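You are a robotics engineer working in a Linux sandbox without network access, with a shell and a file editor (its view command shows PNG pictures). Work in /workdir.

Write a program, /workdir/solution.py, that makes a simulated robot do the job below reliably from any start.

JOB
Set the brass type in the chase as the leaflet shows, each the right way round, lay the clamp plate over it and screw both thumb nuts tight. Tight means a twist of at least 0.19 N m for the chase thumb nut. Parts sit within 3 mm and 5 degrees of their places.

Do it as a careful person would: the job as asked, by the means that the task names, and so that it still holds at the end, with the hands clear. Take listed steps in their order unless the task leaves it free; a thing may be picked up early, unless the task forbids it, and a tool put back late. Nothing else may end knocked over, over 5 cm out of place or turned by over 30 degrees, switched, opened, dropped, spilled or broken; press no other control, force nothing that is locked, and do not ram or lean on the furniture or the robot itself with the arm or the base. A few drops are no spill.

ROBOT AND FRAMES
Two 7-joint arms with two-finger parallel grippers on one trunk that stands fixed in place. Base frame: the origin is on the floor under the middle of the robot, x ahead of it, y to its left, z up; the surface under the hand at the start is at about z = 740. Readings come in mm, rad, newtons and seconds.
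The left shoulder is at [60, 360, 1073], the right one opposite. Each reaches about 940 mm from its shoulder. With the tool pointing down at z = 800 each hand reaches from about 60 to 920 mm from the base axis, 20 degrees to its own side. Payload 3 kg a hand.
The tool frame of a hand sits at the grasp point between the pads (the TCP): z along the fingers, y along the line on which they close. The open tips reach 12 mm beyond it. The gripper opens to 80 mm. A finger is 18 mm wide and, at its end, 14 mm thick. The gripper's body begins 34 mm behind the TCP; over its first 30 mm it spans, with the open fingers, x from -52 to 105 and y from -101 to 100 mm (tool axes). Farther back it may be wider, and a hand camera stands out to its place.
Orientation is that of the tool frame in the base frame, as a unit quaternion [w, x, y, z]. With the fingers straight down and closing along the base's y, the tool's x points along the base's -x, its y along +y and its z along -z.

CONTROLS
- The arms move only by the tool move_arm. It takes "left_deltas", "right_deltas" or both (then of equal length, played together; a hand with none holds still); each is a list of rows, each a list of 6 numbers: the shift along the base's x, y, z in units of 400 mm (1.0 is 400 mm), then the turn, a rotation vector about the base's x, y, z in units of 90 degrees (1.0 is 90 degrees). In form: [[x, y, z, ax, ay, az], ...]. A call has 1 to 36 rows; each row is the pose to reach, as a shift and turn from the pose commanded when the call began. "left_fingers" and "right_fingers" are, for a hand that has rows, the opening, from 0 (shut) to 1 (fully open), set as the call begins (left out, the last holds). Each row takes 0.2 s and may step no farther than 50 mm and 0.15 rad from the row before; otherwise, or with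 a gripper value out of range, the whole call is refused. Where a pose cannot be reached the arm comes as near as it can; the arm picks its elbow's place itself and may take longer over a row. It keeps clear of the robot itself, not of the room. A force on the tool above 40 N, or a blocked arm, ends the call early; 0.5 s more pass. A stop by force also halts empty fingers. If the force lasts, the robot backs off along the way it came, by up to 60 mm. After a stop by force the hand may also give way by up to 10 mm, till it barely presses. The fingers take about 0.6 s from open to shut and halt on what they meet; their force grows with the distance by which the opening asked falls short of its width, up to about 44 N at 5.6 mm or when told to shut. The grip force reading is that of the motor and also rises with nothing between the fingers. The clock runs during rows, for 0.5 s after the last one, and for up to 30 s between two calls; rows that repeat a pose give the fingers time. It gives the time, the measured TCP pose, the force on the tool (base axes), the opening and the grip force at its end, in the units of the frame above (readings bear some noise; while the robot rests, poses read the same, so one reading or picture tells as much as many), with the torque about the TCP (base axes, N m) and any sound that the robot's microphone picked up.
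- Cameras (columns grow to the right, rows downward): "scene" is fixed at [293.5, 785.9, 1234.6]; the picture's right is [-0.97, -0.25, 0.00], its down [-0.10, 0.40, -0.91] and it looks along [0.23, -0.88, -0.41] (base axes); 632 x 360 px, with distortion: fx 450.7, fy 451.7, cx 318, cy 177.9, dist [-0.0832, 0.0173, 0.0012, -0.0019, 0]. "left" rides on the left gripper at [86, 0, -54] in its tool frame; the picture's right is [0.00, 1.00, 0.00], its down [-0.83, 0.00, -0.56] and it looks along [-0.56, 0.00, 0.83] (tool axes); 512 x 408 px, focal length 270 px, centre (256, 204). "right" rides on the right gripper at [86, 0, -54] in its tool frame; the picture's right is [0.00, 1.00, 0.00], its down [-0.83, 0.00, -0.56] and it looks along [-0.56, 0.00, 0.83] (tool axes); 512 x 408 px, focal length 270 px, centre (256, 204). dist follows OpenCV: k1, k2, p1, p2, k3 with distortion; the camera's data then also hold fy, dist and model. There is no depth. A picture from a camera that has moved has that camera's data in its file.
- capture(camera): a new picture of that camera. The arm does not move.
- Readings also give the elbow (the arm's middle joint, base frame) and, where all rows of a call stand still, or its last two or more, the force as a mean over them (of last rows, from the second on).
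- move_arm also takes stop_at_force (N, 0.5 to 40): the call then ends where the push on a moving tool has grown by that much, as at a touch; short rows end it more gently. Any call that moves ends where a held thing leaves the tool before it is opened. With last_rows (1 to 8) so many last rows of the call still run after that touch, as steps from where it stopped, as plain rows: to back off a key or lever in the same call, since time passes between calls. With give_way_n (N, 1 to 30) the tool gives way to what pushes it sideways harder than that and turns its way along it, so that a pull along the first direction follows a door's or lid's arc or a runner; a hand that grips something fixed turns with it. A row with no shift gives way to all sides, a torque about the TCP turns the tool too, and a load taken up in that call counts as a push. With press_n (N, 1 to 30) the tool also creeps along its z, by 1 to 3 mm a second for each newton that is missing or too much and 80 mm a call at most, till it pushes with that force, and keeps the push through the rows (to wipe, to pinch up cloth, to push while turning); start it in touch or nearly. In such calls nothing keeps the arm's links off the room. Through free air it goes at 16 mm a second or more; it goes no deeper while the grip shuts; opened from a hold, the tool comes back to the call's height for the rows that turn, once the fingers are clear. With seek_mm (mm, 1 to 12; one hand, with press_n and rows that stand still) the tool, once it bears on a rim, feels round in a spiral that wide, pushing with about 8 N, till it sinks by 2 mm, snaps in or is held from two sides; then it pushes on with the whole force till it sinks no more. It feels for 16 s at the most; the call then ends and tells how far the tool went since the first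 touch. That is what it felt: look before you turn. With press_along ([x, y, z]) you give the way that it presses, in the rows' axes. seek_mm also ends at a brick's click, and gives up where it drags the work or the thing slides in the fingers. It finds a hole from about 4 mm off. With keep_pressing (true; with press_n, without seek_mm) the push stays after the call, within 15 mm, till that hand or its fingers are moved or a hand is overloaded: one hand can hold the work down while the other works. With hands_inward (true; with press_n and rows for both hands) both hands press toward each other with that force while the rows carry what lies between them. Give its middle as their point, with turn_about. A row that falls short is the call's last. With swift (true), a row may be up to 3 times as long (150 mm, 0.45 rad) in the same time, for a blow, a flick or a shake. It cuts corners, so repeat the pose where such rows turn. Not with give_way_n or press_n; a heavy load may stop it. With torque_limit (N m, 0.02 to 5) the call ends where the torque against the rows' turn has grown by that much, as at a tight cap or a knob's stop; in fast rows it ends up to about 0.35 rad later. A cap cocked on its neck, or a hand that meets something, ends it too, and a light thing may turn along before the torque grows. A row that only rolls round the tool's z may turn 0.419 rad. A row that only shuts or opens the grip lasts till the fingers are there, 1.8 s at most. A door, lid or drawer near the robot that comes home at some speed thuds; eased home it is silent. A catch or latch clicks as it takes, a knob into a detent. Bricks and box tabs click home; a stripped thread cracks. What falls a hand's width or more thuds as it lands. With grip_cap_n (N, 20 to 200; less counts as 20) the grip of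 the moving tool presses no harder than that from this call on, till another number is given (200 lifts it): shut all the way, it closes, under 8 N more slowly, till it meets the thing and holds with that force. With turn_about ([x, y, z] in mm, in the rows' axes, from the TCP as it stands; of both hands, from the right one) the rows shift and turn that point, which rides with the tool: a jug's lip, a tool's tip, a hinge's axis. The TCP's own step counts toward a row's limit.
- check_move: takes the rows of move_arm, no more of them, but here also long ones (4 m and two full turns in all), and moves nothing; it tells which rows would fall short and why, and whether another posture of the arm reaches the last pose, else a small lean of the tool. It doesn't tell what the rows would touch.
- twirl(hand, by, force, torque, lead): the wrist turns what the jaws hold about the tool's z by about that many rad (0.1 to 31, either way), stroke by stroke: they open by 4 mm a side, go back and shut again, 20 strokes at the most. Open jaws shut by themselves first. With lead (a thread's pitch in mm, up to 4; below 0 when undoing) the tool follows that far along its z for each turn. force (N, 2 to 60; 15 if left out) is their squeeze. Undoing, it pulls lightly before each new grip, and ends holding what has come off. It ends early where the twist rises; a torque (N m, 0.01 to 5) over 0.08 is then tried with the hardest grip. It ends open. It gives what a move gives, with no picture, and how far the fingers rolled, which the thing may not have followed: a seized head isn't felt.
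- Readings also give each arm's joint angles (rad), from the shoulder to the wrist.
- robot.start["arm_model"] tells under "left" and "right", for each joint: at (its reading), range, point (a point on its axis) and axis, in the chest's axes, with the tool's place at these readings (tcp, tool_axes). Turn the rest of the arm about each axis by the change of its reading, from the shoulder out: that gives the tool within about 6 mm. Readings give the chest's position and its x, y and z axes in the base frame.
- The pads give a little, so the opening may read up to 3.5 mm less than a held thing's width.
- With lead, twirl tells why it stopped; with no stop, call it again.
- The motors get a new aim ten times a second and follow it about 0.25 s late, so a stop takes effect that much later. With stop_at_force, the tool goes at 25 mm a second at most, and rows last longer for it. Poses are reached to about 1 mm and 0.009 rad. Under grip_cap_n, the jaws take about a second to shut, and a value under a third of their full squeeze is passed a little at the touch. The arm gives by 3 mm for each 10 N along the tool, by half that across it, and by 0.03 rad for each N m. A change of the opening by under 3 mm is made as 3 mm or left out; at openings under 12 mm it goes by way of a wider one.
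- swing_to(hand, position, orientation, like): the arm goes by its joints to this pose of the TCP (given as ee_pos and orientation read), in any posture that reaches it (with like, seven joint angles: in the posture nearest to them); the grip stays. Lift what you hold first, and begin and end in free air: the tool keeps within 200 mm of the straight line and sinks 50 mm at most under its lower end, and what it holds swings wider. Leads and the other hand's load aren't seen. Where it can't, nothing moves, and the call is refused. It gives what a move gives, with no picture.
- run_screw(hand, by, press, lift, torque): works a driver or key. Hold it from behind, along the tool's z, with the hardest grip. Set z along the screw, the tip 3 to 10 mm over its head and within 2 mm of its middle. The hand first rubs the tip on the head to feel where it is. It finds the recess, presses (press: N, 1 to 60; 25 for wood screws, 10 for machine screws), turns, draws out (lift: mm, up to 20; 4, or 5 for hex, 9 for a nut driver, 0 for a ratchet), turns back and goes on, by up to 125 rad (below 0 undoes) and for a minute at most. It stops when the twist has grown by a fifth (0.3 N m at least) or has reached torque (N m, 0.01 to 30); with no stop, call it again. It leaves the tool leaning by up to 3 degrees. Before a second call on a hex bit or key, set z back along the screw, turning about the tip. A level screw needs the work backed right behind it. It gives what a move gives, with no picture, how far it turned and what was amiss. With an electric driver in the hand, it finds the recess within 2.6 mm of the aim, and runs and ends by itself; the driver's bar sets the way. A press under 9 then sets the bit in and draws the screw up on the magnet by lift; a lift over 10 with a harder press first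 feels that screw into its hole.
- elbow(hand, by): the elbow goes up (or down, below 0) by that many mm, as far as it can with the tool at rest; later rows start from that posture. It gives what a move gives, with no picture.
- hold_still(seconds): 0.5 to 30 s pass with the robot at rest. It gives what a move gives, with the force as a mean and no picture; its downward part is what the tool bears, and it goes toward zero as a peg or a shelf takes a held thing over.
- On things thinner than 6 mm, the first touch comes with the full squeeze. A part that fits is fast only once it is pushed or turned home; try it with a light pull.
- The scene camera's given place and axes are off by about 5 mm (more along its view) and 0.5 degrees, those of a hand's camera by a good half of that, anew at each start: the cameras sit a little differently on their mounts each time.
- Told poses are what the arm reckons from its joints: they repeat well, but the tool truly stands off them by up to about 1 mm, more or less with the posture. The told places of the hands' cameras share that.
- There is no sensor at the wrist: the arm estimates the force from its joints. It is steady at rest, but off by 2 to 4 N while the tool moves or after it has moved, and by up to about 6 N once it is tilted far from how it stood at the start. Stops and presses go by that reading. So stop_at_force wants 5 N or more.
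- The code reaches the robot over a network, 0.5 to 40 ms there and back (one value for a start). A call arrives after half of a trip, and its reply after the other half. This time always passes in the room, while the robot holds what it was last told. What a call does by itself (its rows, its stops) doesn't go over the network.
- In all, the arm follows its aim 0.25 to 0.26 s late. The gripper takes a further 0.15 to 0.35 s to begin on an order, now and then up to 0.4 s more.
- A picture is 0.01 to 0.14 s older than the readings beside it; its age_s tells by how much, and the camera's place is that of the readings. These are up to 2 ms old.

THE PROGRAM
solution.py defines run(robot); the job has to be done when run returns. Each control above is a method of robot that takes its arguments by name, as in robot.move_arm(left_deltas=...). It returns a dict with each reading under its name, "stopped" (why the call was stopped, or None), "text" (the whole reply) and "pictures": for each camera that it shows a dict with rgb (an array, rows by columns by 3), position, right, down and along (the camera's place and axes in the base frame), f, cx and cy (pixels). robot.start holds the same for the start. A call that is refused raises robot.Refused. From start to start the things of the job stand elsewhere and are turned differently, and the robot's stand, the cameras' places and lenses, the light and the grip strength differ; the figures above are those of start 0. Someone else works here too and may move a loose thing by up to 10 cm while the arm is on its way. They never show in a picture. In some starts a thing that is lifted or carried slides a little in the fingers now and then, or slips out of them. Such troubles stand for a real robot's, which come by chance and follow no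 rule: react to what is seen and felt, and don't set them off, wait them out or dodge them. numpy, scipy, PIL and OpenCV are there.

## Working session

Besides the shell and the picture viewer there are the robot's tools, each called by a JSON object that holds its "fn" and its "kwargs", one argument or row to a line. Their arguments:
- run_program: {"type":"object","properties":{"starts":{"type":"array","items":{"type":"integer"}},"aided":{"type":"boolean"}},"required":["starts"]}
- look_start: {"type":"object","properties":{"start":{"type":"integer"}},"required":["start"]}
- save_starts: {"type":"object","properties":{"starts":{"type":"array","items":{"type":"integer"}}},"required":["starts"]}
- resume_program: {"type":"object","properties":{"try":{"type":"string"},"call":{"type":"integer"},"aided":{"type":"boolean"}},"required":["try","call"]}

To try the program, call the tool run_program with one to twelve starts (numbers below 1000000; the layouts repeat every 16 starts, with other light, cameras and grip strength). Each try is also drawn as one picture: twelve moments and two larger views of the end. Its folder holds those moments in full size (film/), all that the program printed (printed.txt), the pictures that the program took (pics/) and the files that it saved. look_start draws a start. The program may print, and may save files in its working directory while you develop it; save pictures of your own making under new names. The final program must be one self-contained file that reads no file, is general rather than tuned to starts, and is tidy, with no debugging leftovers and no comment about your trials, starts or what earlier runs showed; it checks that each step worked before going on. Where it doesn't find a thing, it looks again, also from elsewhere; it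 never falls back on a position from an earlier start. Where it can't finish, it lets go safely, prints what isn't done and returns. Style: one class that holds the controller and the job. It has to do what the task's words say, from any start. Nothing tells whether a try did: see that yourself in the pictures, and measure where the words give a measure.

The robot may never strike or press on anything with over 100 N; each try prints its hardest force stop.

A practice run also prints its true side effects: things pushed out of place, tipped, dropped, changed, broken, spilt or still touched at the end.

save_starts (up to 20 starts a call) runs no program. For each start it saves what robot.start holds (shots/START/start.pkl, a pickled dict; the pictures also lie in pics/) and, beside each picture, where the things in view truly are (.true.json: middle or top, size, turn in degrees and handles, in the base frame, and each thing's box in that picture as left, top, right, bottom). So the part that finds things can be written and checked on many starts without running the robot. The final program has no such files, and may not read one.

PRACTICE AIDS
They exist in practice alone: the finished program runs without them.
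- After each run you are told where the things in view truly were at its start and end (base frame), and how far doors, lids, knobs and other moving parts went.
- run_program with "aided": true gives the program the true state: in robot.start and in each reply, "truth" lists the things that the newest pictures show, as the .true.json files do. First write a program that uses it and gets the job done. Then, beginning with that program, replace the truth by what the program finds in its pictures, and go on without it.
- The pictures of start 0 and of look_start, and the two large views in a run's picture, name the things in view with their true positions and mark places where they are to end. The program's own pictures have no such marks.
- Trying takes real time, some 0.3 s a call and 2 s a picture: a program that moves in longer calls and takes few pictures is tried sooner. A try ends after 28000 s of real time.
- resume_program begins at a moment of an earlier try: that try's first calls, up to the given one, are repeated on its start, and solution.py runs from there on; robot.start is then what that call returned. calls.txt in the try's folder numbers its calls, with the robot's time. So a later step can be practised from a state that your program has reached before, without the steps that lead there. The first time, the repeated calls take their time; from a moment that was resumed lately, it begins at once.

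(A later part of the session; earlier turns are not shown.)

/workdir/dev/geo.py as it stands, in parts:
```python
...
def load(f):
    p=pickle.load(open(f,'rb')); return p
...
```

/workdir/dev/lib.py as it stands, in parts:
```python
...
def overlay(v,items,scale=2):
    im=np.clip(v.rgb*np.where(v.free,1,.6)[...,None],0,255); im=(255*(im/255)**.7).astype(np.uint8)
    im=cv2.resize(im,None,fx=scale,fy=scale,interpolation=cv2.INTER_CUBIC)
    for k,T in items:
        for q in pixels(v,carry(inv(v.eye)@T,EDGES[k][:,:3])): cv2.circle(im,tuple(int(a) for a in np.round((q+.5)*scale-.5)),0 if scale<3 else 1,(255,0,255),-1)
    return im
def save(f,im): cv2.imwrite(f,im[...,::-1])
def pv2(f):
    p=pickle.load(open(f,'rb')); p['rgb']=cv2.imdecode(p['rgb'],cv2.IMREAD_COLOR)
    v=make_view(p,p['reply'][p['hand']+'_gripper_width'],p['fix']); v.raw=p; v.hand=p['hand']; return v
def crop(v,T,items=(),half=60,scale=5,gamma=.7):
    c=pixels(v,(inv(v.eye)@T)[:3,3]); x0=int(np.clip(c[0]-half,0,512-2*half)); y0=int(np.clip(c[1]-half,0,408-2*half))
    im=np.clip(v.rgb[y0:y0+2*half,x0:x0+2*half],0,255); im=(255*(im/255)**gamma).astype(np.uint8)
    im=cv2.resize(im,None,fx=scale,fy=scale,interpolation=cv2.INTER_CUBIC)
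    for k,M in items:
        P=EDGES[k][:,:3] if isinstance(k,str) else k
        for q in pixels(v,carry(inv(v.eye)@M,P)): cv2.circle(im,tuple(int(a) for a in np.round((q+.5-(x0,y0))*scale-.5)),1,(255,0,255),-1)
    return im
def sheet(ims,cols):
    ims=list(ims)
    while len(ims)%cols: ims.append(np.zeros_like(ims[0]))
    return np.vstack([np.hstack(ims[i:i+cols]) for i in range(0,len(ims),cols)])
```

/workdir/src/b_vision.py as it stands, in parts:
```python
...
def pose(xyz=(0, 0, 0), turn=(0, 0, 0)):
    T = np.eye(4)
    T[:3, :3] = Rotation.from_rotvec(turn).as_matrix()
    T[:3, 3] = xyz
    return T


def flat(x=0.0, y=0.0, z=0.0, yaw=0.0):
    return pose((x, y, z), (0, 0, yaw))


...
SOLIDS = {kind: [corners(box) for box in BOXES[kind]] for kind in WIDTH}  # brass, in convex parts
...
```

```bash
cd /workdir && ls runs/020_start6 | grep -v pkl; ls runs/020_start6/pics | head -5; ls runs/020_start6/pics | wc -l; sed -n 183,195p runs/020_start6/calls.txt | cut -c1-400; sed -n 100,200p runs/020_start1/log.txt | grep -v "      fit view\|find_plate" | cut -c1-230 | head -5; grep -v "      fit view\|find_plate" runs/020_start1/log.txt | cut -c1-230 | sed -n 88,113p
```

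```text
calls.txt
film
film.png
log.txt
pics
printed.txt
solution.py
000_left.json
000_left.png
000_right.json
000_right.png
000_scene.json
250
183 279.8 s move_arm
184 279.8 s capture
185 282.1 s check_move
186 283.3 s move_arm
187 286.4 s move_arm
188 287.5 s move_arm
189 289.3 s move_arm
190 290.4 s move_arm
191 291.3 s move_arm
192 292.9 s move_arm
193 292.9 s check_move
194 297.5 s move_arm
195 300.0 s move_arm
      -> study True
[290 c184 left] search sprig
[290 c184 left] look_at [470.31, 86.87, 752.29] 240
[293 c187 left] park
   c189 elbow None () (left hand out of reach, approached as far as the arm can: row 1)
[267 c172 left] berth sprig {cost=7.76 pitch=-1.12 width=22 opening=36.00 tool=[8.99, 0.0, 18.88, -0.0, -116.0, -0.0] at=[527.11, 103.98, 761.85, 172.88, 16.68, -40.53]}
      -> berth [470.0, 86.77, 742.07, -9.76, -9.76, -89.61]
[274 c175 left] take sprig [527.11, 103.98, 761.85, 172.88, 16.68, -40.53] 22
   c182 move_arm stopped in row 6 (left hand): the force on the tool changed by as much as was asked; the commanded pose now lies on the row's line, as far along as the tool got (stopped in row 6 (left hand): the force on the tool
[287 c182 left] release
[290 c184 left] forget sprig
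      -> study True
[290 c184 left] search sprig
[290 c184 left] look_at [470.31, 86.87, 752.29] 240
[293 c187 left] park
   c189 elbow None () (left hand out of reach, approached as far as the arm can: row 1)
[298 c189 right] stopover E {hand=right grasp={cost=2.00 plain=True width=22 opening=35 tool=[-2.0, 0.0, 20.5, 0.0, 180.0, 0.0] spin=[0.0, 0.0, 0.0, 0.0, 0.0, 0.0]} direct=False tool=[337.79, -58.69, 759.79, -133.21, 121.06, 0.0] 
      -> stopover [440.0, 0.0, 740.55, 0.0, 0.0, 0.0]
[298 c190 right] pick E {cost=2.00 plain=True width=22 opening=35 tool=[-2.0, 0.0, 20.5, 0.0, 180.0, 0.0] spin=[0.0, 0.0, 0.0, 0.0, 0.0, 0.0]}
[305 c195 right] take E [337.35, -59.69, 761.34, -133.03, 121.25, 0.0] 22
      in_hand [-1.67, 0.05, 21.11] [-1.61, 0.0, 21.11, 0.31, -179.85, 0.27] w 21.60
[311 c200 right] put_down [440.0, 0.0, 740.55, 0.0, 0.0, 0.0]
      in_hand [-1.67, 0.03, 21.11] [-1.61, 0.02, 21.11, 0.24, -179.85, 0.27] w 21.60
   c204 move_arm stopped in row 7 (right hand): the force on the tool changed by as much as was asked; the commanded pose now lies on the row's line, as far along as the tool got (stopped in row 7 (right hand): the force on the to
[318 c204 right] release
[320 c206 right] park
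   c208 elbow None () (right hand out of reach, approached as far as the arm can: row 1)
[325 c209 left] pick E {cost=2.00 plain=True width=22 opening=35 tool=[-2.0, 0.0, 20.5, 0.0, 180.0, 0.0] spin=[0.0, 0.0, 0.0, 0.0, 0.0, 0.0]}
[332 c214 left] take E [438.63, 1.74, 760.23, 0.12, 180.0, -0.0] 22
      in_hand [-2.3, 0.08, 20.64] [-2.26, -0.03, 20.65, -0.27, -179.89, 0.18] w 21.60
   TUMBLED E
```

```bash
cd /workdir && ls runs/020_start6/pics | sed -n 90,110p; cat > dev/t_miss.py <<'E'
exec(open('/workdir/dev/lib.py').read())
ims=[]
for n in (42,43,44,45):
    v=pv2(f'runs/020_start6/v{n:03d}.pkl')
    T=pose((501.3,-84.98,749.03),np.radians([125.98,2.16,125.85]))
    P=np.vstack([np.linspace(a,b,30) for s in SOLIDS['E'] for a in s for b in s if (a!=b).sum()==1])
    ims.append(crop(v,T@flat(z=10),[],half=45,scale=4)); ims.append(crop(v,T@flat(z=10),[(P,T)],half=45,scale=4))
    print([t for t in v.raw['truth'] if 'E' in t['name'].split()])
save('o.png',sheet(ims,4))
E
python3 dev/t_miss.py
```

```text
201_right.png
204_right.json
204_right.png
208_right.json
208_right.png
211_right.json
211_right.png
214_right.json
214_right.png
227_right.json
227_right.png
231_right.json
231_right.png
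234_right.json
234_right.png
237_right.json
237_right.png
240_right.json
240_right.png
244_right.json
244_right.png
[]
[]
[]
[]
```

View /workdir/o.png

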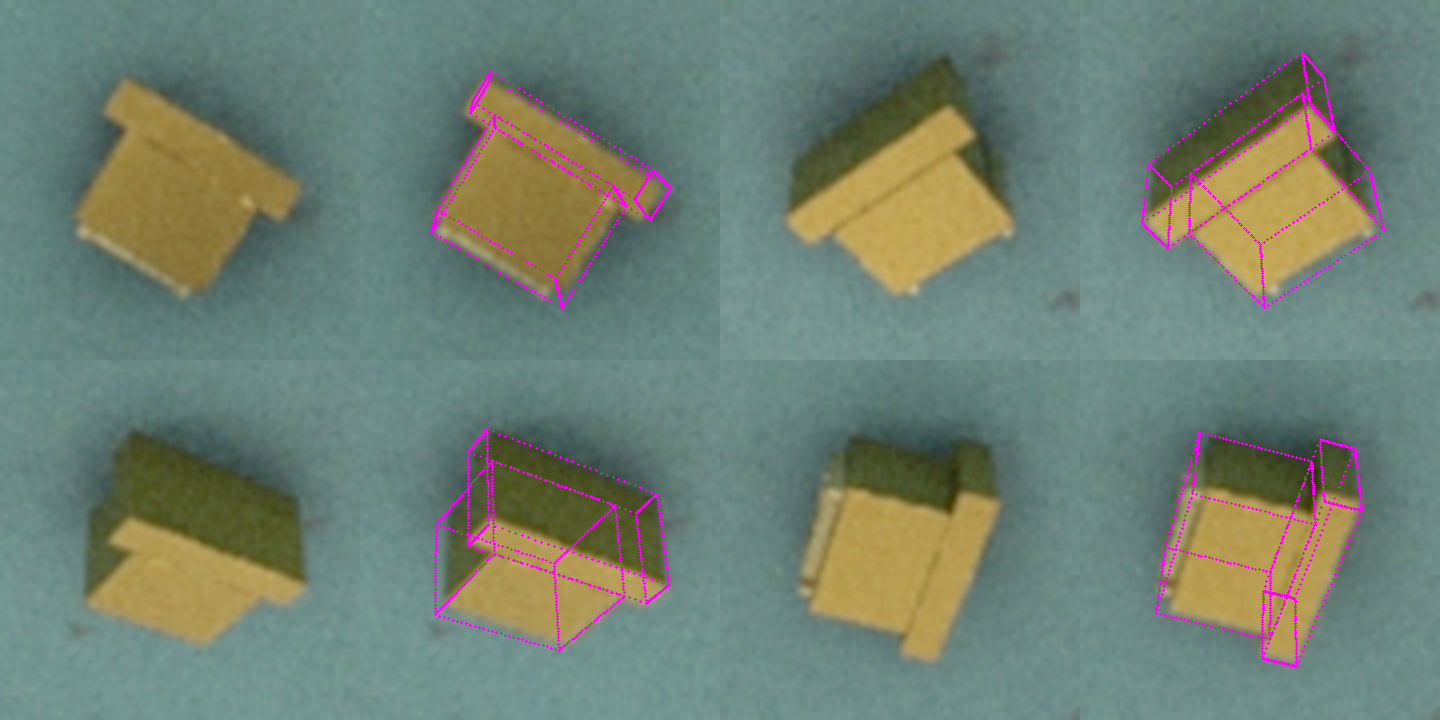

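```bash
cd /workdir && grep -v "      fit view\|find_plate" runs/020_start6/log.txt | cut -c1-260 | sed -n '153,300p' | grep -v "take\b.*22$" | awk 'length<400' | head -120
```

```text
[464 c302 left] pick nut 2 {cost=1.00 plain=True width=26 opening=40 tool=[-0.0, 0.0, 14.5, 0.0, 180.0, 0.0] spin=[0.0, 0.0, 0.0, 0.0, 0.0, -80.0]}
[471 c307 left] take nut 2 [667.01, -116.42, 754.28, 115.7, 137.89, -0.0] 26
      in_hand [0.21, 0.12, 14.14] [0.27, -0.09, 14.14, -0.03, -179.76, 0.16] w 25.00
   c313 move_arm None () (left hand out of reach, approached as far as the arm can: row 8 (row 8: the arm is stretched; short by 4.0 mm and 0.052 rad))
[479 c313 left] let_go
   c314 move_arm None () (left hand out of reach, approached as far as the arm can: row 10 (row 10: joint 3 at its end (1 is at the shoulder); short by 4.0 mm and 0.0 rad))
   !! let_go RuntimeError('the left arm fell short')
[481 c314 left] let_go
[483 c315 left] release
[486 c317 left] forget nut 2
[486 c317 left] search nut
[486 c317 left] look_at [671.25, -154.51, 753.05] 240
[486 c317 left] park
   c319 elbow None () (left hand out of reach, approached as far as the arm can: row 1)
[496 c322 right] park
   c324 elbow None () (right hand out of reach, approached as far as the arm can: row 1)
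[501 c325 left] pick T {cost=2.00 plain=True width=22 opening=35 tool=[-2.0, 0.0, 20.5, 0.0, 180.0, 0.0] spin=[0.0, 0.0, 0.0, 0.0, 0.0, 0.0]}
      in_hand [-1.91, 0.14, 21.14] [-1.89, -0.08, 21.14, 0.06, -179.94, 0.24] w 21.50
   TUMBLED T
[521 c339 left] let_go
[521 c339 left] release
[524 c341 left] forget T
[524 c341 left] search T
[524 c341 left] look_at [571.42, 310.9, 753.05] 240
[530 c345 left] study T [558.0, 252.0, 753.05]
      fit_fallen (79 80 81 82) T 0.96 [555.51, 240.4, 751.2, -84.25, -67.27, -78.38] z axis [0.26, 0.96, -0.1] up in thing [0.99, 0.04, -0.1] low 739.04 1.72
[550 c360 left] stand_up T [555.51, 240.4, 751.2, -84.25, -67.27, -78.38]
[550 c360 left] berth T {cost=15.93 pitch=-1.19 width=22 opening=36.00 tool=[11.13, 0.0, 19.0, -0.0, -112.0, -0.0] at=[560.3, 259.86, 760.3, 126.21, 96.08, -29.3]}
      -> berth [527.88, 206.32, 742.71, -17.19, -9.92, -119.03]
   c369 move_arm stopped in row 6 (left hand): the force on the tool changed by as much as was asked; the commanded pose now lies on the row's line, as far along as the tool got (stopped in row 6 (left hand): the force on the tool changed by as much as was ask
[569 c369 left] release
[572 c371 left] forget T
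      -> study True
[572 c371 left] search T
[572 c371 left] look_at [528.27, 206.81, 753.05] 240
[577 c375 left] pick tea {cost=2.00 plain=True width=22 opening=35 tool=[-2.0, 0.0, 20.5, 0.0, 180.0, 0.0] spin=[0.0, 0.0, 0.0, 0.0, 0.0, 0.0]}
      in_hand [-2.15, 0.15, 20.62] [-2.15, -0.19, 20.62, 0.07, 180.0, 0.18] w 21.80
   c387 move_arm None () (left hand out of reach, approached as far as the arm can: row 7 (row 7: the arm is stretched; short by 3.0 mm and 0.14 rad))
   TUMBLED tea
[595 c389 left] let_go
[595 c389 left] release
[598 c391 left] forget tea
[598 c391 left] search tea
[598 c391 left] look_at [665.18, 212.02, 753.05] 240
[600 c394 left] park
   c396 elbow None () (left hand out of reach, approached as far as the arm can: row 1)
[607 c396 right] stopover nut 3 {hand=right grasp={cost=1.00 plain=True width=26 opening=40 tool=[-0.0, 0.0, 14.5, 0.0, 180.0, 0.0] spin=[0.0, 0.0, 0.0, 0.0, 0.0, 60.0]} direct=False tool=[672.03, -155.77, 754.33, -90.0, 155.88, 0.0] cost=48.23} [78.0, 0.0, 28
      -> stopover [530.0, -60.0, 739.83, 0.0, 0.0, 0.0]
[607 c397 right] pick nut 3 {cost=1.00 plain=True width=26 opening=40 tool=[-0.0, 0.0, 14.5, 0.0, 180.0, 0.0] spin=[0.0, 0.0, 0.0, 0.0, 0.0, 60.0]}
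   c398 move_arm None (heard: thud, thud) ()
   c399 move_arm None (heard: thud, thud) ()
[613 c402 right] take nut 3 [672.3, -154.53, 753.64, -90.0, 155.88, 0.0] 26
      in_hand [0.35, -0.12, 13.67] [0.35, 0.12, 13.67, 0.24, 180.0, 0.0] w 25.00
[618 c407 right] put_down [530.0, -60.0, 739.83, 0.0, 0.0, 0.0]
      in_hand [0.35, -0.15, 13.68] [0.35, 0.15, 13.68, 0.24, 180.0, 0.0] w 25.00
   c411 move_arm stopped in row 7 (right hand): the force on the tool changed by as much as was asked; the commanded pose now lies on the row's line, as far along as the tool got (stopped in row 7 (right hand): the force on the tool changed by as much as was a
[625 c411 right] release
[628 c413 right] park
   c415 elbow None () (right hand out of reach, approached as far as the arm can: row 1)
[633 c416 left] pick nut 3 {cost=1.00 plain=True width=26 opening=40 tool=[-0.0, 0.0, 14.5, 0.0, 180.0, 0.0] spin=[0.0, 0.0, 0.0, -0.0, -0.0, -90.0]}
[640 c421 left] take nut 3 [530.24, -61.31, 754.38, 127.28, 127.28, -0.0] 26
      in_hand [0.58, 0.05, 14.68] [0.56, -0.07, 14.68, -0.25, 179.92, 0.13] w 25.00
   TUMBLED nut
[652 c430 left] let_go
[652 c430 left] release
[655 c432 left] forget nut 3
[655 c432 left] search nut
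[655 c432 left] look_at [531.97, -51.23, 753.05] 240
[657 c435 left] study nut [578.0, -2.0, 753.05]
      fit_fallen (97 98 99 100) nut 0.98 [580.24, -0.92, 738.97, 1.2, -8.2, 49.89] z axis [-0.12, -0.08, 0.99] up in thing [0.13, -0.04, 0.99] low 737.99 1.99
[679 c450 left] stand_up nut [580.24, -0.92, 738.97, 1.2, -8.2, 49.89]
[679 c450 left] forget nut
   !! stand_up LookupError('no hand can take the nut as it lies')
   !! study LookupError('no hand can take the nut as it lies')
   !! search LookupError('no hand can take the nut as it lies')
[679 c451 left] pick A {cost=2.00 plain=True width=22 opening=35 tool=[-2.0, 0.0, 20.5, 0.0, 180.0, 0.0] spin=[0.0, 0.0, 0.0, 0.0, 0.0, 0.0]}
      in_hand [-1.64, 0.16, 20.49] [-1.64, -0.22, 20.49, -0.17, 179.98, 0.25] w 21.50
   TUMBLED A
[716 c467 left] let_go
[716 c467 left] release
[719 c469 left] forget A
[719 c469 left] search A
[719 c469 left] look_at [603.07, -20.69, 753.05] 240
[726 c473 left] study A [580.0, -2.0, 753.05]
      fit_fallen (106 107 108 109) A 0.69 [574.2, 7.06, 738.46, -18.17, 97.57, -108.21] z axis [0.53, -0.83, 0.16] up in thing [-0.2, -0.97, 0.16] low 721.91 1.82
      -> study False
[747 c488 left] study A [564.0, -40.0, 753.05]
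      fit_fallen (111 112 113 114) A 0.85 [564.91, -38.6, 764.34, 83.91, 155.24, 0.07] z axis [0.05, -0.03, -1.0] up in thing [-0.05, 0.03, -1.0] low 740.39 1.79
[774 c504 left] stand_up A [564.91, -38.6, 764.34, 83.91, 155.24, 0.07]
[774 c504 left] berth A {cost=90.13 pitch=-2.65 width=20.80 opening=34.80 tool=[-0.0, -3.29, 5.82, -21.95, -21.95, -88.04] at=[562.48, -40.56, 758.43, -43.98, 143.91, 7.51]}
      -> berth [457.22, 7.38, 755.8, -57.86, 100.22, -83.45]
[787 c508 left] take A [562.48, -40.56, 758.43, -43.98, 143.91, 7.51] 20.80
   c516 move_arm stopped in row 6 (left hand): the force on the tool changed by as much as was asked; the commanded pose now lies on the row's line, as far along as the tool got (stopped in row 6 (left hand): the force on the tool changed by as much as was ask
[805 c516 left] release
[807 c518 left] forget A
      -> study True
[807 c518 left] search A
[807 c518 left] look_at [457.92, 6.72, 753.05] 240
[814 c522 left] study A [468.0, 0.0, 753.05]
      fit_fallen (117 118 119 120) A 0.95 [458.79, 5.92, 754.8, 88.78, 52.4, 42.91] z axis [0.85, -0.49, -0.17] up in thing [-0.02, 0.99, -0.17] low 738.91 1.77
[835 c537 left] stand_up A [458.79, 5.92, 754.8, 88.78, 52.4, 42.91]
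[835 c537 left] berth A {cost=9.89 pitch=-1.26 width=20.80 opening=34.80 tool=[0.0, 6.66, 14.16, 82.32, -82.32, 59.81] at=[471.92, -1.5, 759.0, -163.37, 43.8, 40.56]}
      -> berth [465.46, 2.62, 745.28, 18.52, 10.69, 59.34]
[841 c540 left] take A [471.92, -1.5, 759.0, -163.37, 43.8, 40.56] 20.80
   c546 move_arm stopped in row 5 (left hand): the force on the tool changed by as much as was asked; the commanded pose now lies on the row's line, as far along as the tool got (stopped in row 5 (left hand): the force on the tool changed by as much as was ask
[852 c546 left] release
[854 c548 left] forget A
      -> study True
[854 c548 left] search A
[854 c548 left] look_at [465.33, 2.05, 753.05] 240
```

```bash
cd /workdir && python3 - <<'E'
import pickle,glob
last=None
for f in sorted(glob.glob('runs/020_start1/v*.pkl')):
    p=pickle.load(open(f,'rb'))
    for t in p['truth'] or []:
        if 'chase' in t['name'] and 'nut' not in t['name']:
            c=(t['name'],tuple(round(x) for x in t['centre']),round(t['yaw']))
            if c!=last: print(f,p['reply']['time_s'],c); last=c
            break
E
```

```text
runs/020_start1/v001.pkl 0.0 ('type chase', (590, 100, 754), -90)
runs/020_start1/v081.pkl 565.5 ('type chase', (590, 117, 754), -90)
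```

```bash
cd /workdir && grep -v "      fit view\|find_plate" runs/020_start1/log.txt | cut -c1-300 | awk '/^\[5[2-9]/{p=1} /^\[6[0-9][0-9]/{p=0} p' | head -40; cat > dev/t_miss.py <<'E'
exec(open('/workdir/dev/lib.py').read())
ims=[]
for n in (97,98,99,100):
    v=pv2(f'runs/020_start6/v{n:03d}.pkl')
    T=pose((580.24, -0.92, 738.97),np.radians([1.2, -8.2, 49.89]))
    P=np.vstack(SOLIDS['nut'])
    ims.append(crop(v,T@flat(z=5),[(P,T)],half=60,scale=3))
    print([t for t in v.raw['truth'] if 'nut' in t['name'] or 'chase' in t['name']])
for n in (78,79,80,81):
    v=pv2(f'runs/020_start1/v{n:03d}.pkl')
    ims.append(cv2.resize(overlay(v,[],1),(360,360)))
save('o.png',sheet(ims,4))
E
python3 dev/t_miss.py
```

```text
[526 c336 right] release
[528 c338 right] forget E
      -> study True
[528 c338 right] search E
[528 c338 right] look_at [439.82, -24.7, 753.55] 240
[532 c341 right] park
   c343 elbow None () (right hand out of reach, approached as far as the arm can: row 1)
[538 c344 left] pick nut 2 {cost=1.00 plain=True width=26 opening=40 tool=[-0.0, 0.0, 14.5, 0.0, 180.0, 0.0] spin=[0.0, 0.0, 0.0, 0.0, 0.0, -80.0]}
[545 c349 left] take nut 2 [618.77, -51.42, 753.34, 115.7, 137.89, -0.0] 26
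      in_hand [0.03, 0.06, 14.54] [0.07, -0.05, 14.54, -0.03, -179.84, 0.02] w 25.00
   TUMBLED nut
[558 c358 left] let_go
[558 c358 left] release
[561 c360 left] forget nut 2
[561 c360 left] search nut
[561 c360 left] look_at [587.06, 159.95, 752.29] 240
[566 c363 left] study nut [592.0, 160.0, 752.29]
      fit_fallen (82 83 84 85) nut 0.96 [591.02, 161.28, 750.49, 3.76, -9.56, 143.26] z axis [0.01, -0.14, 0.99] up in thing [0.09, -0.1, 0.99] low 749.55 1.95
[587 c378 left] stand_up nut [591.02, 161.28, 750.49, 3.76, -9.56, 143.26]
[587 c378 left] berth nut {cost=12.56 pitch=-0.14 width=26 opening=40.00 tool=[-0.0, -1.95, 20.86, -123.13, -123.13, -8.61] at=[592.34, 160.01, 771.37, 79.7, -156.81, -5.42]}
      -> berth [470.0, 210.0, 739.29, 0.0, -0.0, 0.0]
[]
[]
[]
[]
```

View /workdir/o.png

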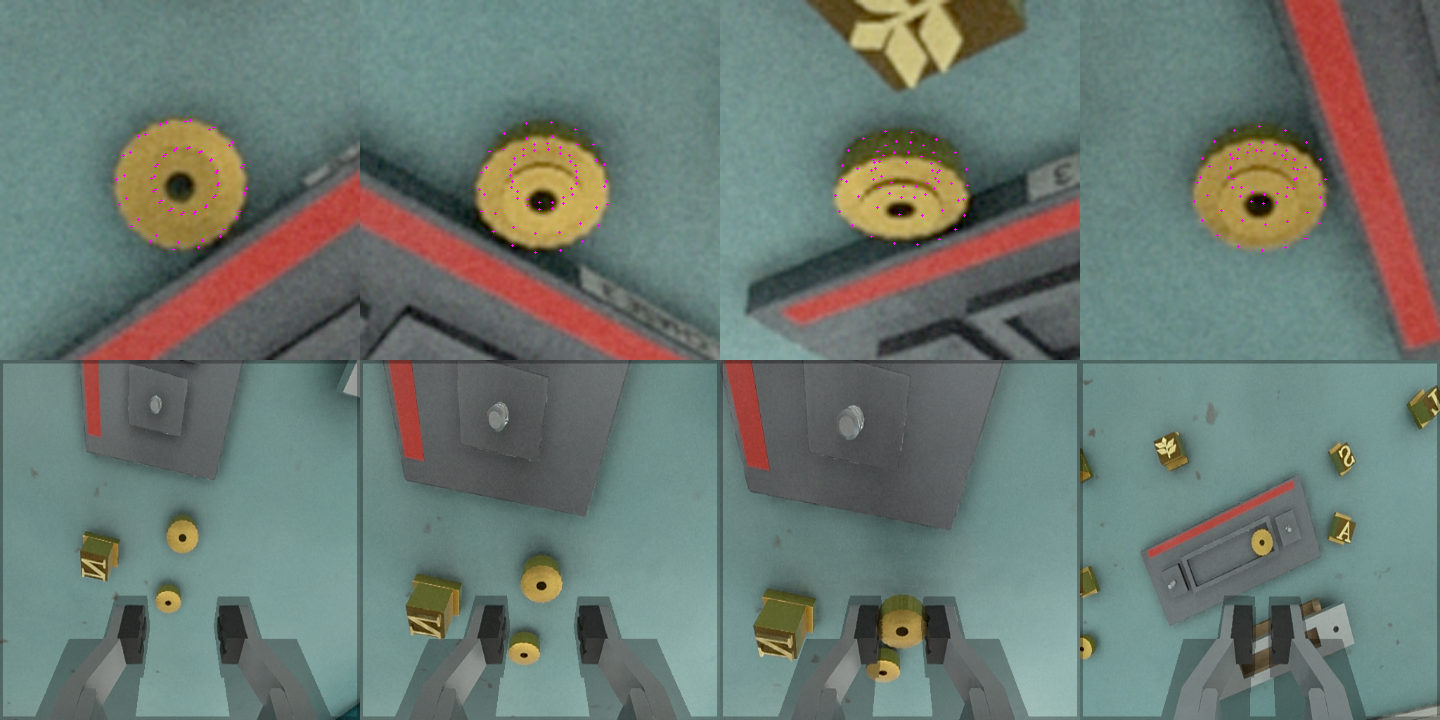

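```bash
cd /workdir && python3 - <<'E'
import pickle,glob,os
import numpy as np
for d in sorted(glob.glob('runs/0*')):
    fs=sorted(glob.glob(d+'/v*.pkl'))
    last={}
    out=[]
    for f in fs:
        p=pickle.load(open(f,'rb'))
        for t in p.get('truth') or []:
            n=t['name']; c=np.array(t['centre'])
            if 'nut' in n: continue
            if n in last and np.linalg.norm((c-last[n][0])[:2])>3 and abs(c[2]-last[n][0][2])<1.5 and c[2]<756 and p.get('held') is None:
                out.append(f"   {os.path.basename(f)} t={p['reply']['time_s']} {n} {last[n][0]} {last[n][1]} -> {c} {t['yaw']}")
            last[n]=(c,t['yaw'])
    if out and not d.startswith('runs/020'): print(d); print('\n'.join(out))
    elif out: print(d); print('\n'.join(o for o in out if 'chase' in o or 'rest' in o or 'leaf' in o))
p=pickle.load(open('runs/020_start1/v001.pkl','rb')); print(p['truth'])
E
```

```text
runs/016_start3
   v033.pkl t=184.5 letter t type [627. 433. 752.] -156.0 -> [580. 374. 752.] -161.0
runs/016_start4
   v019.pkl t=90.6 sprig die [520. 110. 752.] -118.0 -> [553.  28. 752.] -121.0
runs/020_start1
   v081.pkl t=565.5 type chase [590. 100. 754.] -90.0 -> [590. 117. 754.] -90.0
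runs/020_start2

runs/020_start6

[{'name': 'sprig die', 'centre': [587.0, -245.0, 752.0], 'size': [26.0, 30.0, 23.0], 'yaw': -54.0, 'tilt': 0, 'foot_top_z': [740.0, 763.0]}, {'name': 'letter t type', 'centre': [540.0, 386.0, 752.0], 'size': [19.0, 30.0, 23.0], 'yaw': -71.0, 'tilt': 0, 'foot_top_z': [740.0, 763.0]}, {'name': 'letter e type', 'centre': [338.0, -56.0, 752.0], 'size': [17.0, 30.0, 23.0], 'yaw': 95.0, 'tilt': 0, 'foot_top_z': [740.0, 763.0]}, {'name': 'letter a type', 'centre': [616.0, 259.0, 752.0], 'size': [21.0, 30.0, 23.0], 'yaw': 53.0, 'tilt': 0, 'foot_top_z': [740.0, 763.0]}, {'name': 'tea character type', 'centre': [744.0, 397.0, 752.0], 'size': [24.0, 30.0, 23.0], 'yaw': 116.0, 'tilt': 0, 'foot_top_z': [740.0, 763.0]}, {'name': 'clamp plate', 'centre': [710.0, 140.0, 761.0], 'size': [192.0, 48.0, 6.0], 'yaw': -90.0, 'tilt': 0, 'foot_top_z': [758.0, 764.0]}, {'name': 'chase thumb nut', 'centre': [619.0, -52.0, 745.0], 'size': [26.0, 26.0, 11.0], 'yaw': 160.0, 'tilt': 0, 'foot_top_z': [740.0, 751.0]}, {'name': 'chase thumb nut', 'centre': [616.0, -117.0, 745.0], 'size': [26.0, 26.0, 11.0], 'yaw': -127.0, 'tilt': 0, 'foot_top_z': [740.0, 751.0]}, {'name': 'letter n type', 'centre': [550.0, -80.0, 752.0], 'size': [22.0, 30.0, 23.0], 'yaw': -94.0, 'tilt': 0, 'foot_top_z': [740.0, 763.0]}, {'name': 'letter s type', 'centre': [550.0, 280.0, 752.0], 'size': [15.0, 30.0, 23.0], 'yaw': -76.0, 'tilt': 0, 'foot_top_z': [740.0, 763.0]}, {'name': 'type chase', 'centre': [590.0, 100.0, 754.0], 'size': [220.0, 90.0, 29.0], 'yaw': -90.0, 'tilt': 0, 'foot_top_z': [740.0, 769.0]}]
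```

```bash
cd /workdir && cat runs/01[6-9]*/log.txt | grep "fit view[0-9]* chase" | awk '{print $4}' | sort | uniq -c | head -40; cat runs/019_start5/printed.txt runs/018_start0/printed.txt
```

```text
      1 0.00
      1 0.03
      1 0.56
      1 0.57
      1 0.68
      2 0.71
      3 0.72
      5 0.73
      2 0.75
      4 0.76
      2 0.77
      4 0.78
      1 0.79
      2 0.83
      1 0.84
      3 0.85
      4 0.86
      7 0.87
      6 0.88
      7 0.89
      5 0.90
      6 0.91
      1 0.92
      6 0.93
      8 0.94
     11 0.95
     11 0.96
      6 0.97
     11 0.98
      6 0.99
      4 1.00
left 160 22 1.35 left hand would fall short: row 2 (row 2: the arm is stretched; short by 50.0 mm and 0.0 rad; no clear posture reaches the last pose from here)
left 160 25 1.22 left hand would fall short: row 2 (row 2: the arm is stretched; short by 18.0 mm and 0.0 rad; no clear posture reaches the last pose from here)
left 160 28 1.11 every row is in reach
left 160 31 1.01 every row is in reach
left 160 34 0.93 every row is in reach
left 170 22 1.38 left hand would fall short: row 1, 2 (row 1: the arm is stretched; short by 3.0 mm and 0.0 rad; no clear posture reaches the last pose from here)
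left 170 25 1.25 left hand would fall short: row 2 (row 2: the arm is stretched; short by 21.0 mm and 0.0 rad; no clear posture reaches the last pose from here)
left 170 28 1.14 every row is in reach
left 170 31 1.04 every row is in reach
left 170 34 0.96 every row is in reach
left 180 22 1.44 left hand would fall short: row 1, 2 (row 1: the arm is stretched; short by 7.0 mm and 0.0 rad; no clear posture reaches the last pose from here)
left 180 25 1.32 left hand would fall short: row 2 (row 2: the arm is stretched; short by 41.0 mm and 0.0 rad; no clear posture reaches the last pose from here)
left 180 28 1.21 left hand would fall short: row 2 (row 2: the arm is stretched; short by 11.0 mm and 0.0 rad; no clear posture reaches the last pose from here)
left 180 31 1.12 every row is in reach
left 180 34 1.03 every row is in reach
right -140 34 1.27 right hand would fall short: row 2 (row 2: the arm is stretched; short by 30.0 mm and 0.0 rad; no clear posture reaches the last pose from here)
right -140 37 1.2 right hand would fall short: row 2 (row 2: the arm is stretched; short by 19.0 mm and 0.0 rad; no clear posture reaches the last pose from here)
right -140 40 1.14 right hand would fall short: row 2 (row 2: the arm is stretched; short by 5.0 mm and 0.0 rad; no clear posture reaches the last pose from here)
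right -140 43 1.09 every row is in reach
right -150 34 1.23 right hand would fall short: row 2 (row 2: the arm is stretched; short by 21.0 mm and 0.0 rad; no clear posture reaches the last pose from here)
right -150 37 1.16 right hand would fall short: row 2 (row 2: the arm is stretched; short by 9.0 mm and 0.0 rad; no clear posture reaches the last pose from here)
right -150 40 1.1 every row is in reach
right -150 43 1.06 every row is in reach
start 546.3 [640.4, 28.1, 785.3] 55.1 F [1.2, 0.6, -3.0] M [0.02, 0.23, -0.13] w 24.1 g 44.0 
rest -0.12+-0.01

left_ee_pos: [399.8, 430.6, 999.6]
left_orientation: [0.001, -0.001, 1.0, 0.0]
left_contact_force: [1.5, 0.1, 1.0]
left_mean force: [1.49, 0.03, 0.99]
left_wrist_torque: [0.11, 0.27, 0.0]
left_gripper_width: 31.6
left_grip_force: 0.1
left_joint angles: [-0.059, -0.541, -0.154, 2.794, -0.103, 0.883, -0.124]
left_elbow: [-33.0, 367.0, 1386.0]
right_ee_pos: [640.4, 28.1, 785.3]
right_orientation: [0.001, -0.463, 0.886, 0.003]
right_contact_force: [1.0, 0.4, -3.0]
right_mean force: [0.98, 0.42, -3.05]
right_wrist_torque: [0.05, 0.2, -0.1]
right_gripper_width: 24.1
right_grip_force: 43.8
right_joint angles: [0.433, 0.855, 0.183, 1.559, -0.195, 0.744, -0.265]
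right_elbow: [318.8, -224.0, 1219.2]

0 (None, 7.1, 1.257, 2) [640.6  28.4 785.6] [([641.0, 28.0, 773.0], 119.0), ([641.0, -50.0, 754.0], -90.0)]
1 (None, 7.2, 1.257, 2) [640.   28.1 785.1] 
2 (None, 7.1, 1.257, 2) [640.3  28.2 784.4] 
3 (None, 7.1, 1.257, 2) [640.1  28.2 784.7] 
4 (None, 7.2, 1.257, 2) [640.2  28.  784.4] 
5 (None, 7.1, 1.257, 2) [640.5  28.2 784. ] 
6 (None, 7.1, 1.257, 2) [640.1  27.7 783.9] [([641.0, 28.0, 772.0], 47.0), ([641.0, -50.0, 754.0], -90.0)]
7 (None, 7.1, 1.257, 2) [640.7  28.8 784. ] 
8 (None, 7.2, 1.257, 2) [640.1  28.  783.6] 
9 (None, 7.2, 1.257, 2) [640.3  28.3 783.3] 
10 (None, 7.4, 1.257, 2) [639.8  27.6 782.8] 
11 (None, 7.5, 1.257, 2) [640.4  28.2 783.4] 
12 (None, 7.1, 1.257, 2) [640.5  28.6 782.5] [([641.0, 28.0, 771.0], -24.0), ([641.0, -50.0, 754.0], -90.0)]
13 (None, 7.1, 1.257, 2) [640.1  27.8 782.5] 
14 (None, 7.1, 1.257, 2) [640.5  28.5 781.9] 
15 (None, 7.1, 1.257, 2) [639.8  27.6 783.1] 
16 (None, 7.2, 1.257, 2) [640.9  28.8 781.7] 
17 (None, 7.1, 1.257, 2) [640.3  28.3 781.8] 
18 (None, 7.1, 1.257, 2) [640.8  28.8 781.5] [([641.0, 28.0, 770.0], -96.0), ([641.0, -50.0, 754.0], -90.0)]
19 (None, 7.1, 1.257, 2) [640.3  28.2 781.6] 
20 (None, 7.2, 1.257, 2) [640.1  27.9 780.2] 
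21 (None, 7.1, 1.257, 2) [640.5  28.2 781.7] 
22 (None, 7.4, 1.257, 2) [640.4  28.5 780.7] 
23 (None, 7.1, 1.257, 2) [640.1  28.1 780.5] 
24 (None, 7.4, 1.257, 2) [639.9  27.6 780.3] [([640.0, 28.0, 768.0], -169.0), ([641.0, -50.0, 754.0], -90.0)]
25 (None, 7.4, 1.257, 2) [640.5  28.3 780.2] 
26 (None, 7.2, 1.257, 2) [640.1  28.1 780. ] 
27 (None, 7.1, 1.257, 2) [639.9  27.8 780.2] 
28 ('the twist at the wrist rose to the torque asked for', 15.3, 1.065, 3) [640.4  28.  779.4] [([640.0, 28.0, 768.0], -100.0), ([641.0, -50.0, 754.0], -90.0)]
0.12 ('the twist at the wrist rose to the torque asked for', 12.6, 0.035, 2) [([640.0, 28.0, 768.0], -100.0), ([641.0, -50.0, 754.0], -90.0)] ['fingers rolled: 0.035\nstrokes: 2\nstopped: the twist at the wrist rose to the torque asked for']
0.16 ('the twist at the wrist rose to the torque asked for', 12.6, 0.017, 2) [([640.0, 28.0, 768.0], -101.0), ([641.0, -50.0, 754.0], -90.0)] ['fingers rolled: 0.017\nstrokes: 2\nstopped: the twist at the wrist rose to the torque asked for']
0.2 ('the twist at the wrist rose to the torque asked for', 12.5, 0.035, 2) [([640.0, 28.0, 768.0], -100.0), ([641.0, -50.0, 754.0], -90.0)] ['fingers rolled: 0.035\nstrokes: 2\nstopped: the twist at the wrist rose to the torque asked for']
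0.2 ('the twist at the wrist rose to the torque asked for', 12.5, 0.035, 2) [([640.0, 28.0, 768.0], -100.0), ([641.0, -50.0, 754.0], -90.0)] ['fingers rolled: 0.035\nstrokes: 2\nstopped: the twist at the wrist rose to the torque asked for']
0.25 ('the twist at the wrist rose to the torque asked for', 12.8, 0.035, 2) [([640.0, 28.0, 768.0], -105.0), ([641.0, -50.0, 754.0], -90.0)] ['fingers rolled: 0.035\nstrokes: 2\nstopped: the twist at the wrist rose to the torque asked for']
0.25 ('the twist at the wrist rose to the torque asked for', 12.7, 0.017, 2) [([640.0, 28.0, 768.0], -104.0), ([641.0, -50.0, 754.0], -90.0)] ['fingers rolled: 0.017\nstrokes: 2\nstopped: the twist at the wrist rose to the torque asked for']
0.3 ('the twist at the wrist rose to the torque asked for', 12.8, 0.017, 2) [([640.0, 28.0, 768.0], -107.0), ([641.0, -50.0, 754.0], -90.0)] ['fingers rolled: 0.017\nstrokes: 2\nstopped: the twist at the wrist rose to the torque asked for']
0.3 ('the twist at the wrist rose to the torque asked for', 12.9, 0.035, 2) [([640.0, 28.0, 768.0], -108.0), ([641.0, -50.0, 754.0], -90.0)] ['fingers rolled: 0.035\nstrokes: 2\nstopped: the twist at the wrist rose to the torque asked for']
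0.35 ('the twist at the wrist rose to the torque asked for', 13.0, 0.017, 2) [([640.0, 28.0, 768.0], -112.0), ([641.0, -50.0, 754.0], -90.0)] ['fingers rolled: 0.017\nstrokes: 2\nstopped: the twist at the wrist rose to the torque asked for']
0.4 ('the twist at the wrist rose to the torque asked for', 13.5, 0.035, 2) [([640.0, 28.0, 768.0], -115.0), ([641.0, -50.0, 754.0], -90.0)] ['fingers rolled: 0.035\nstrokes: 2\nstopped: the twist at the wrist rose to the torque asked for']
0.5 (None, 8.4, 1.257, 2) [([640.0, 28.0, 768.0], -119.0), ([641.0, -50.0, 754.0], -90.0)] ['fingers rolled: 1.257\nstrokes: 2']
0.7 (None, 8.4, 1.257, 2) [([640.0, 28.0, 768.0], -120.0), ([641.0, -50.0, 754.0], -90.0)] ['fingers rolled: 1.257\nstrokes: 2']
```

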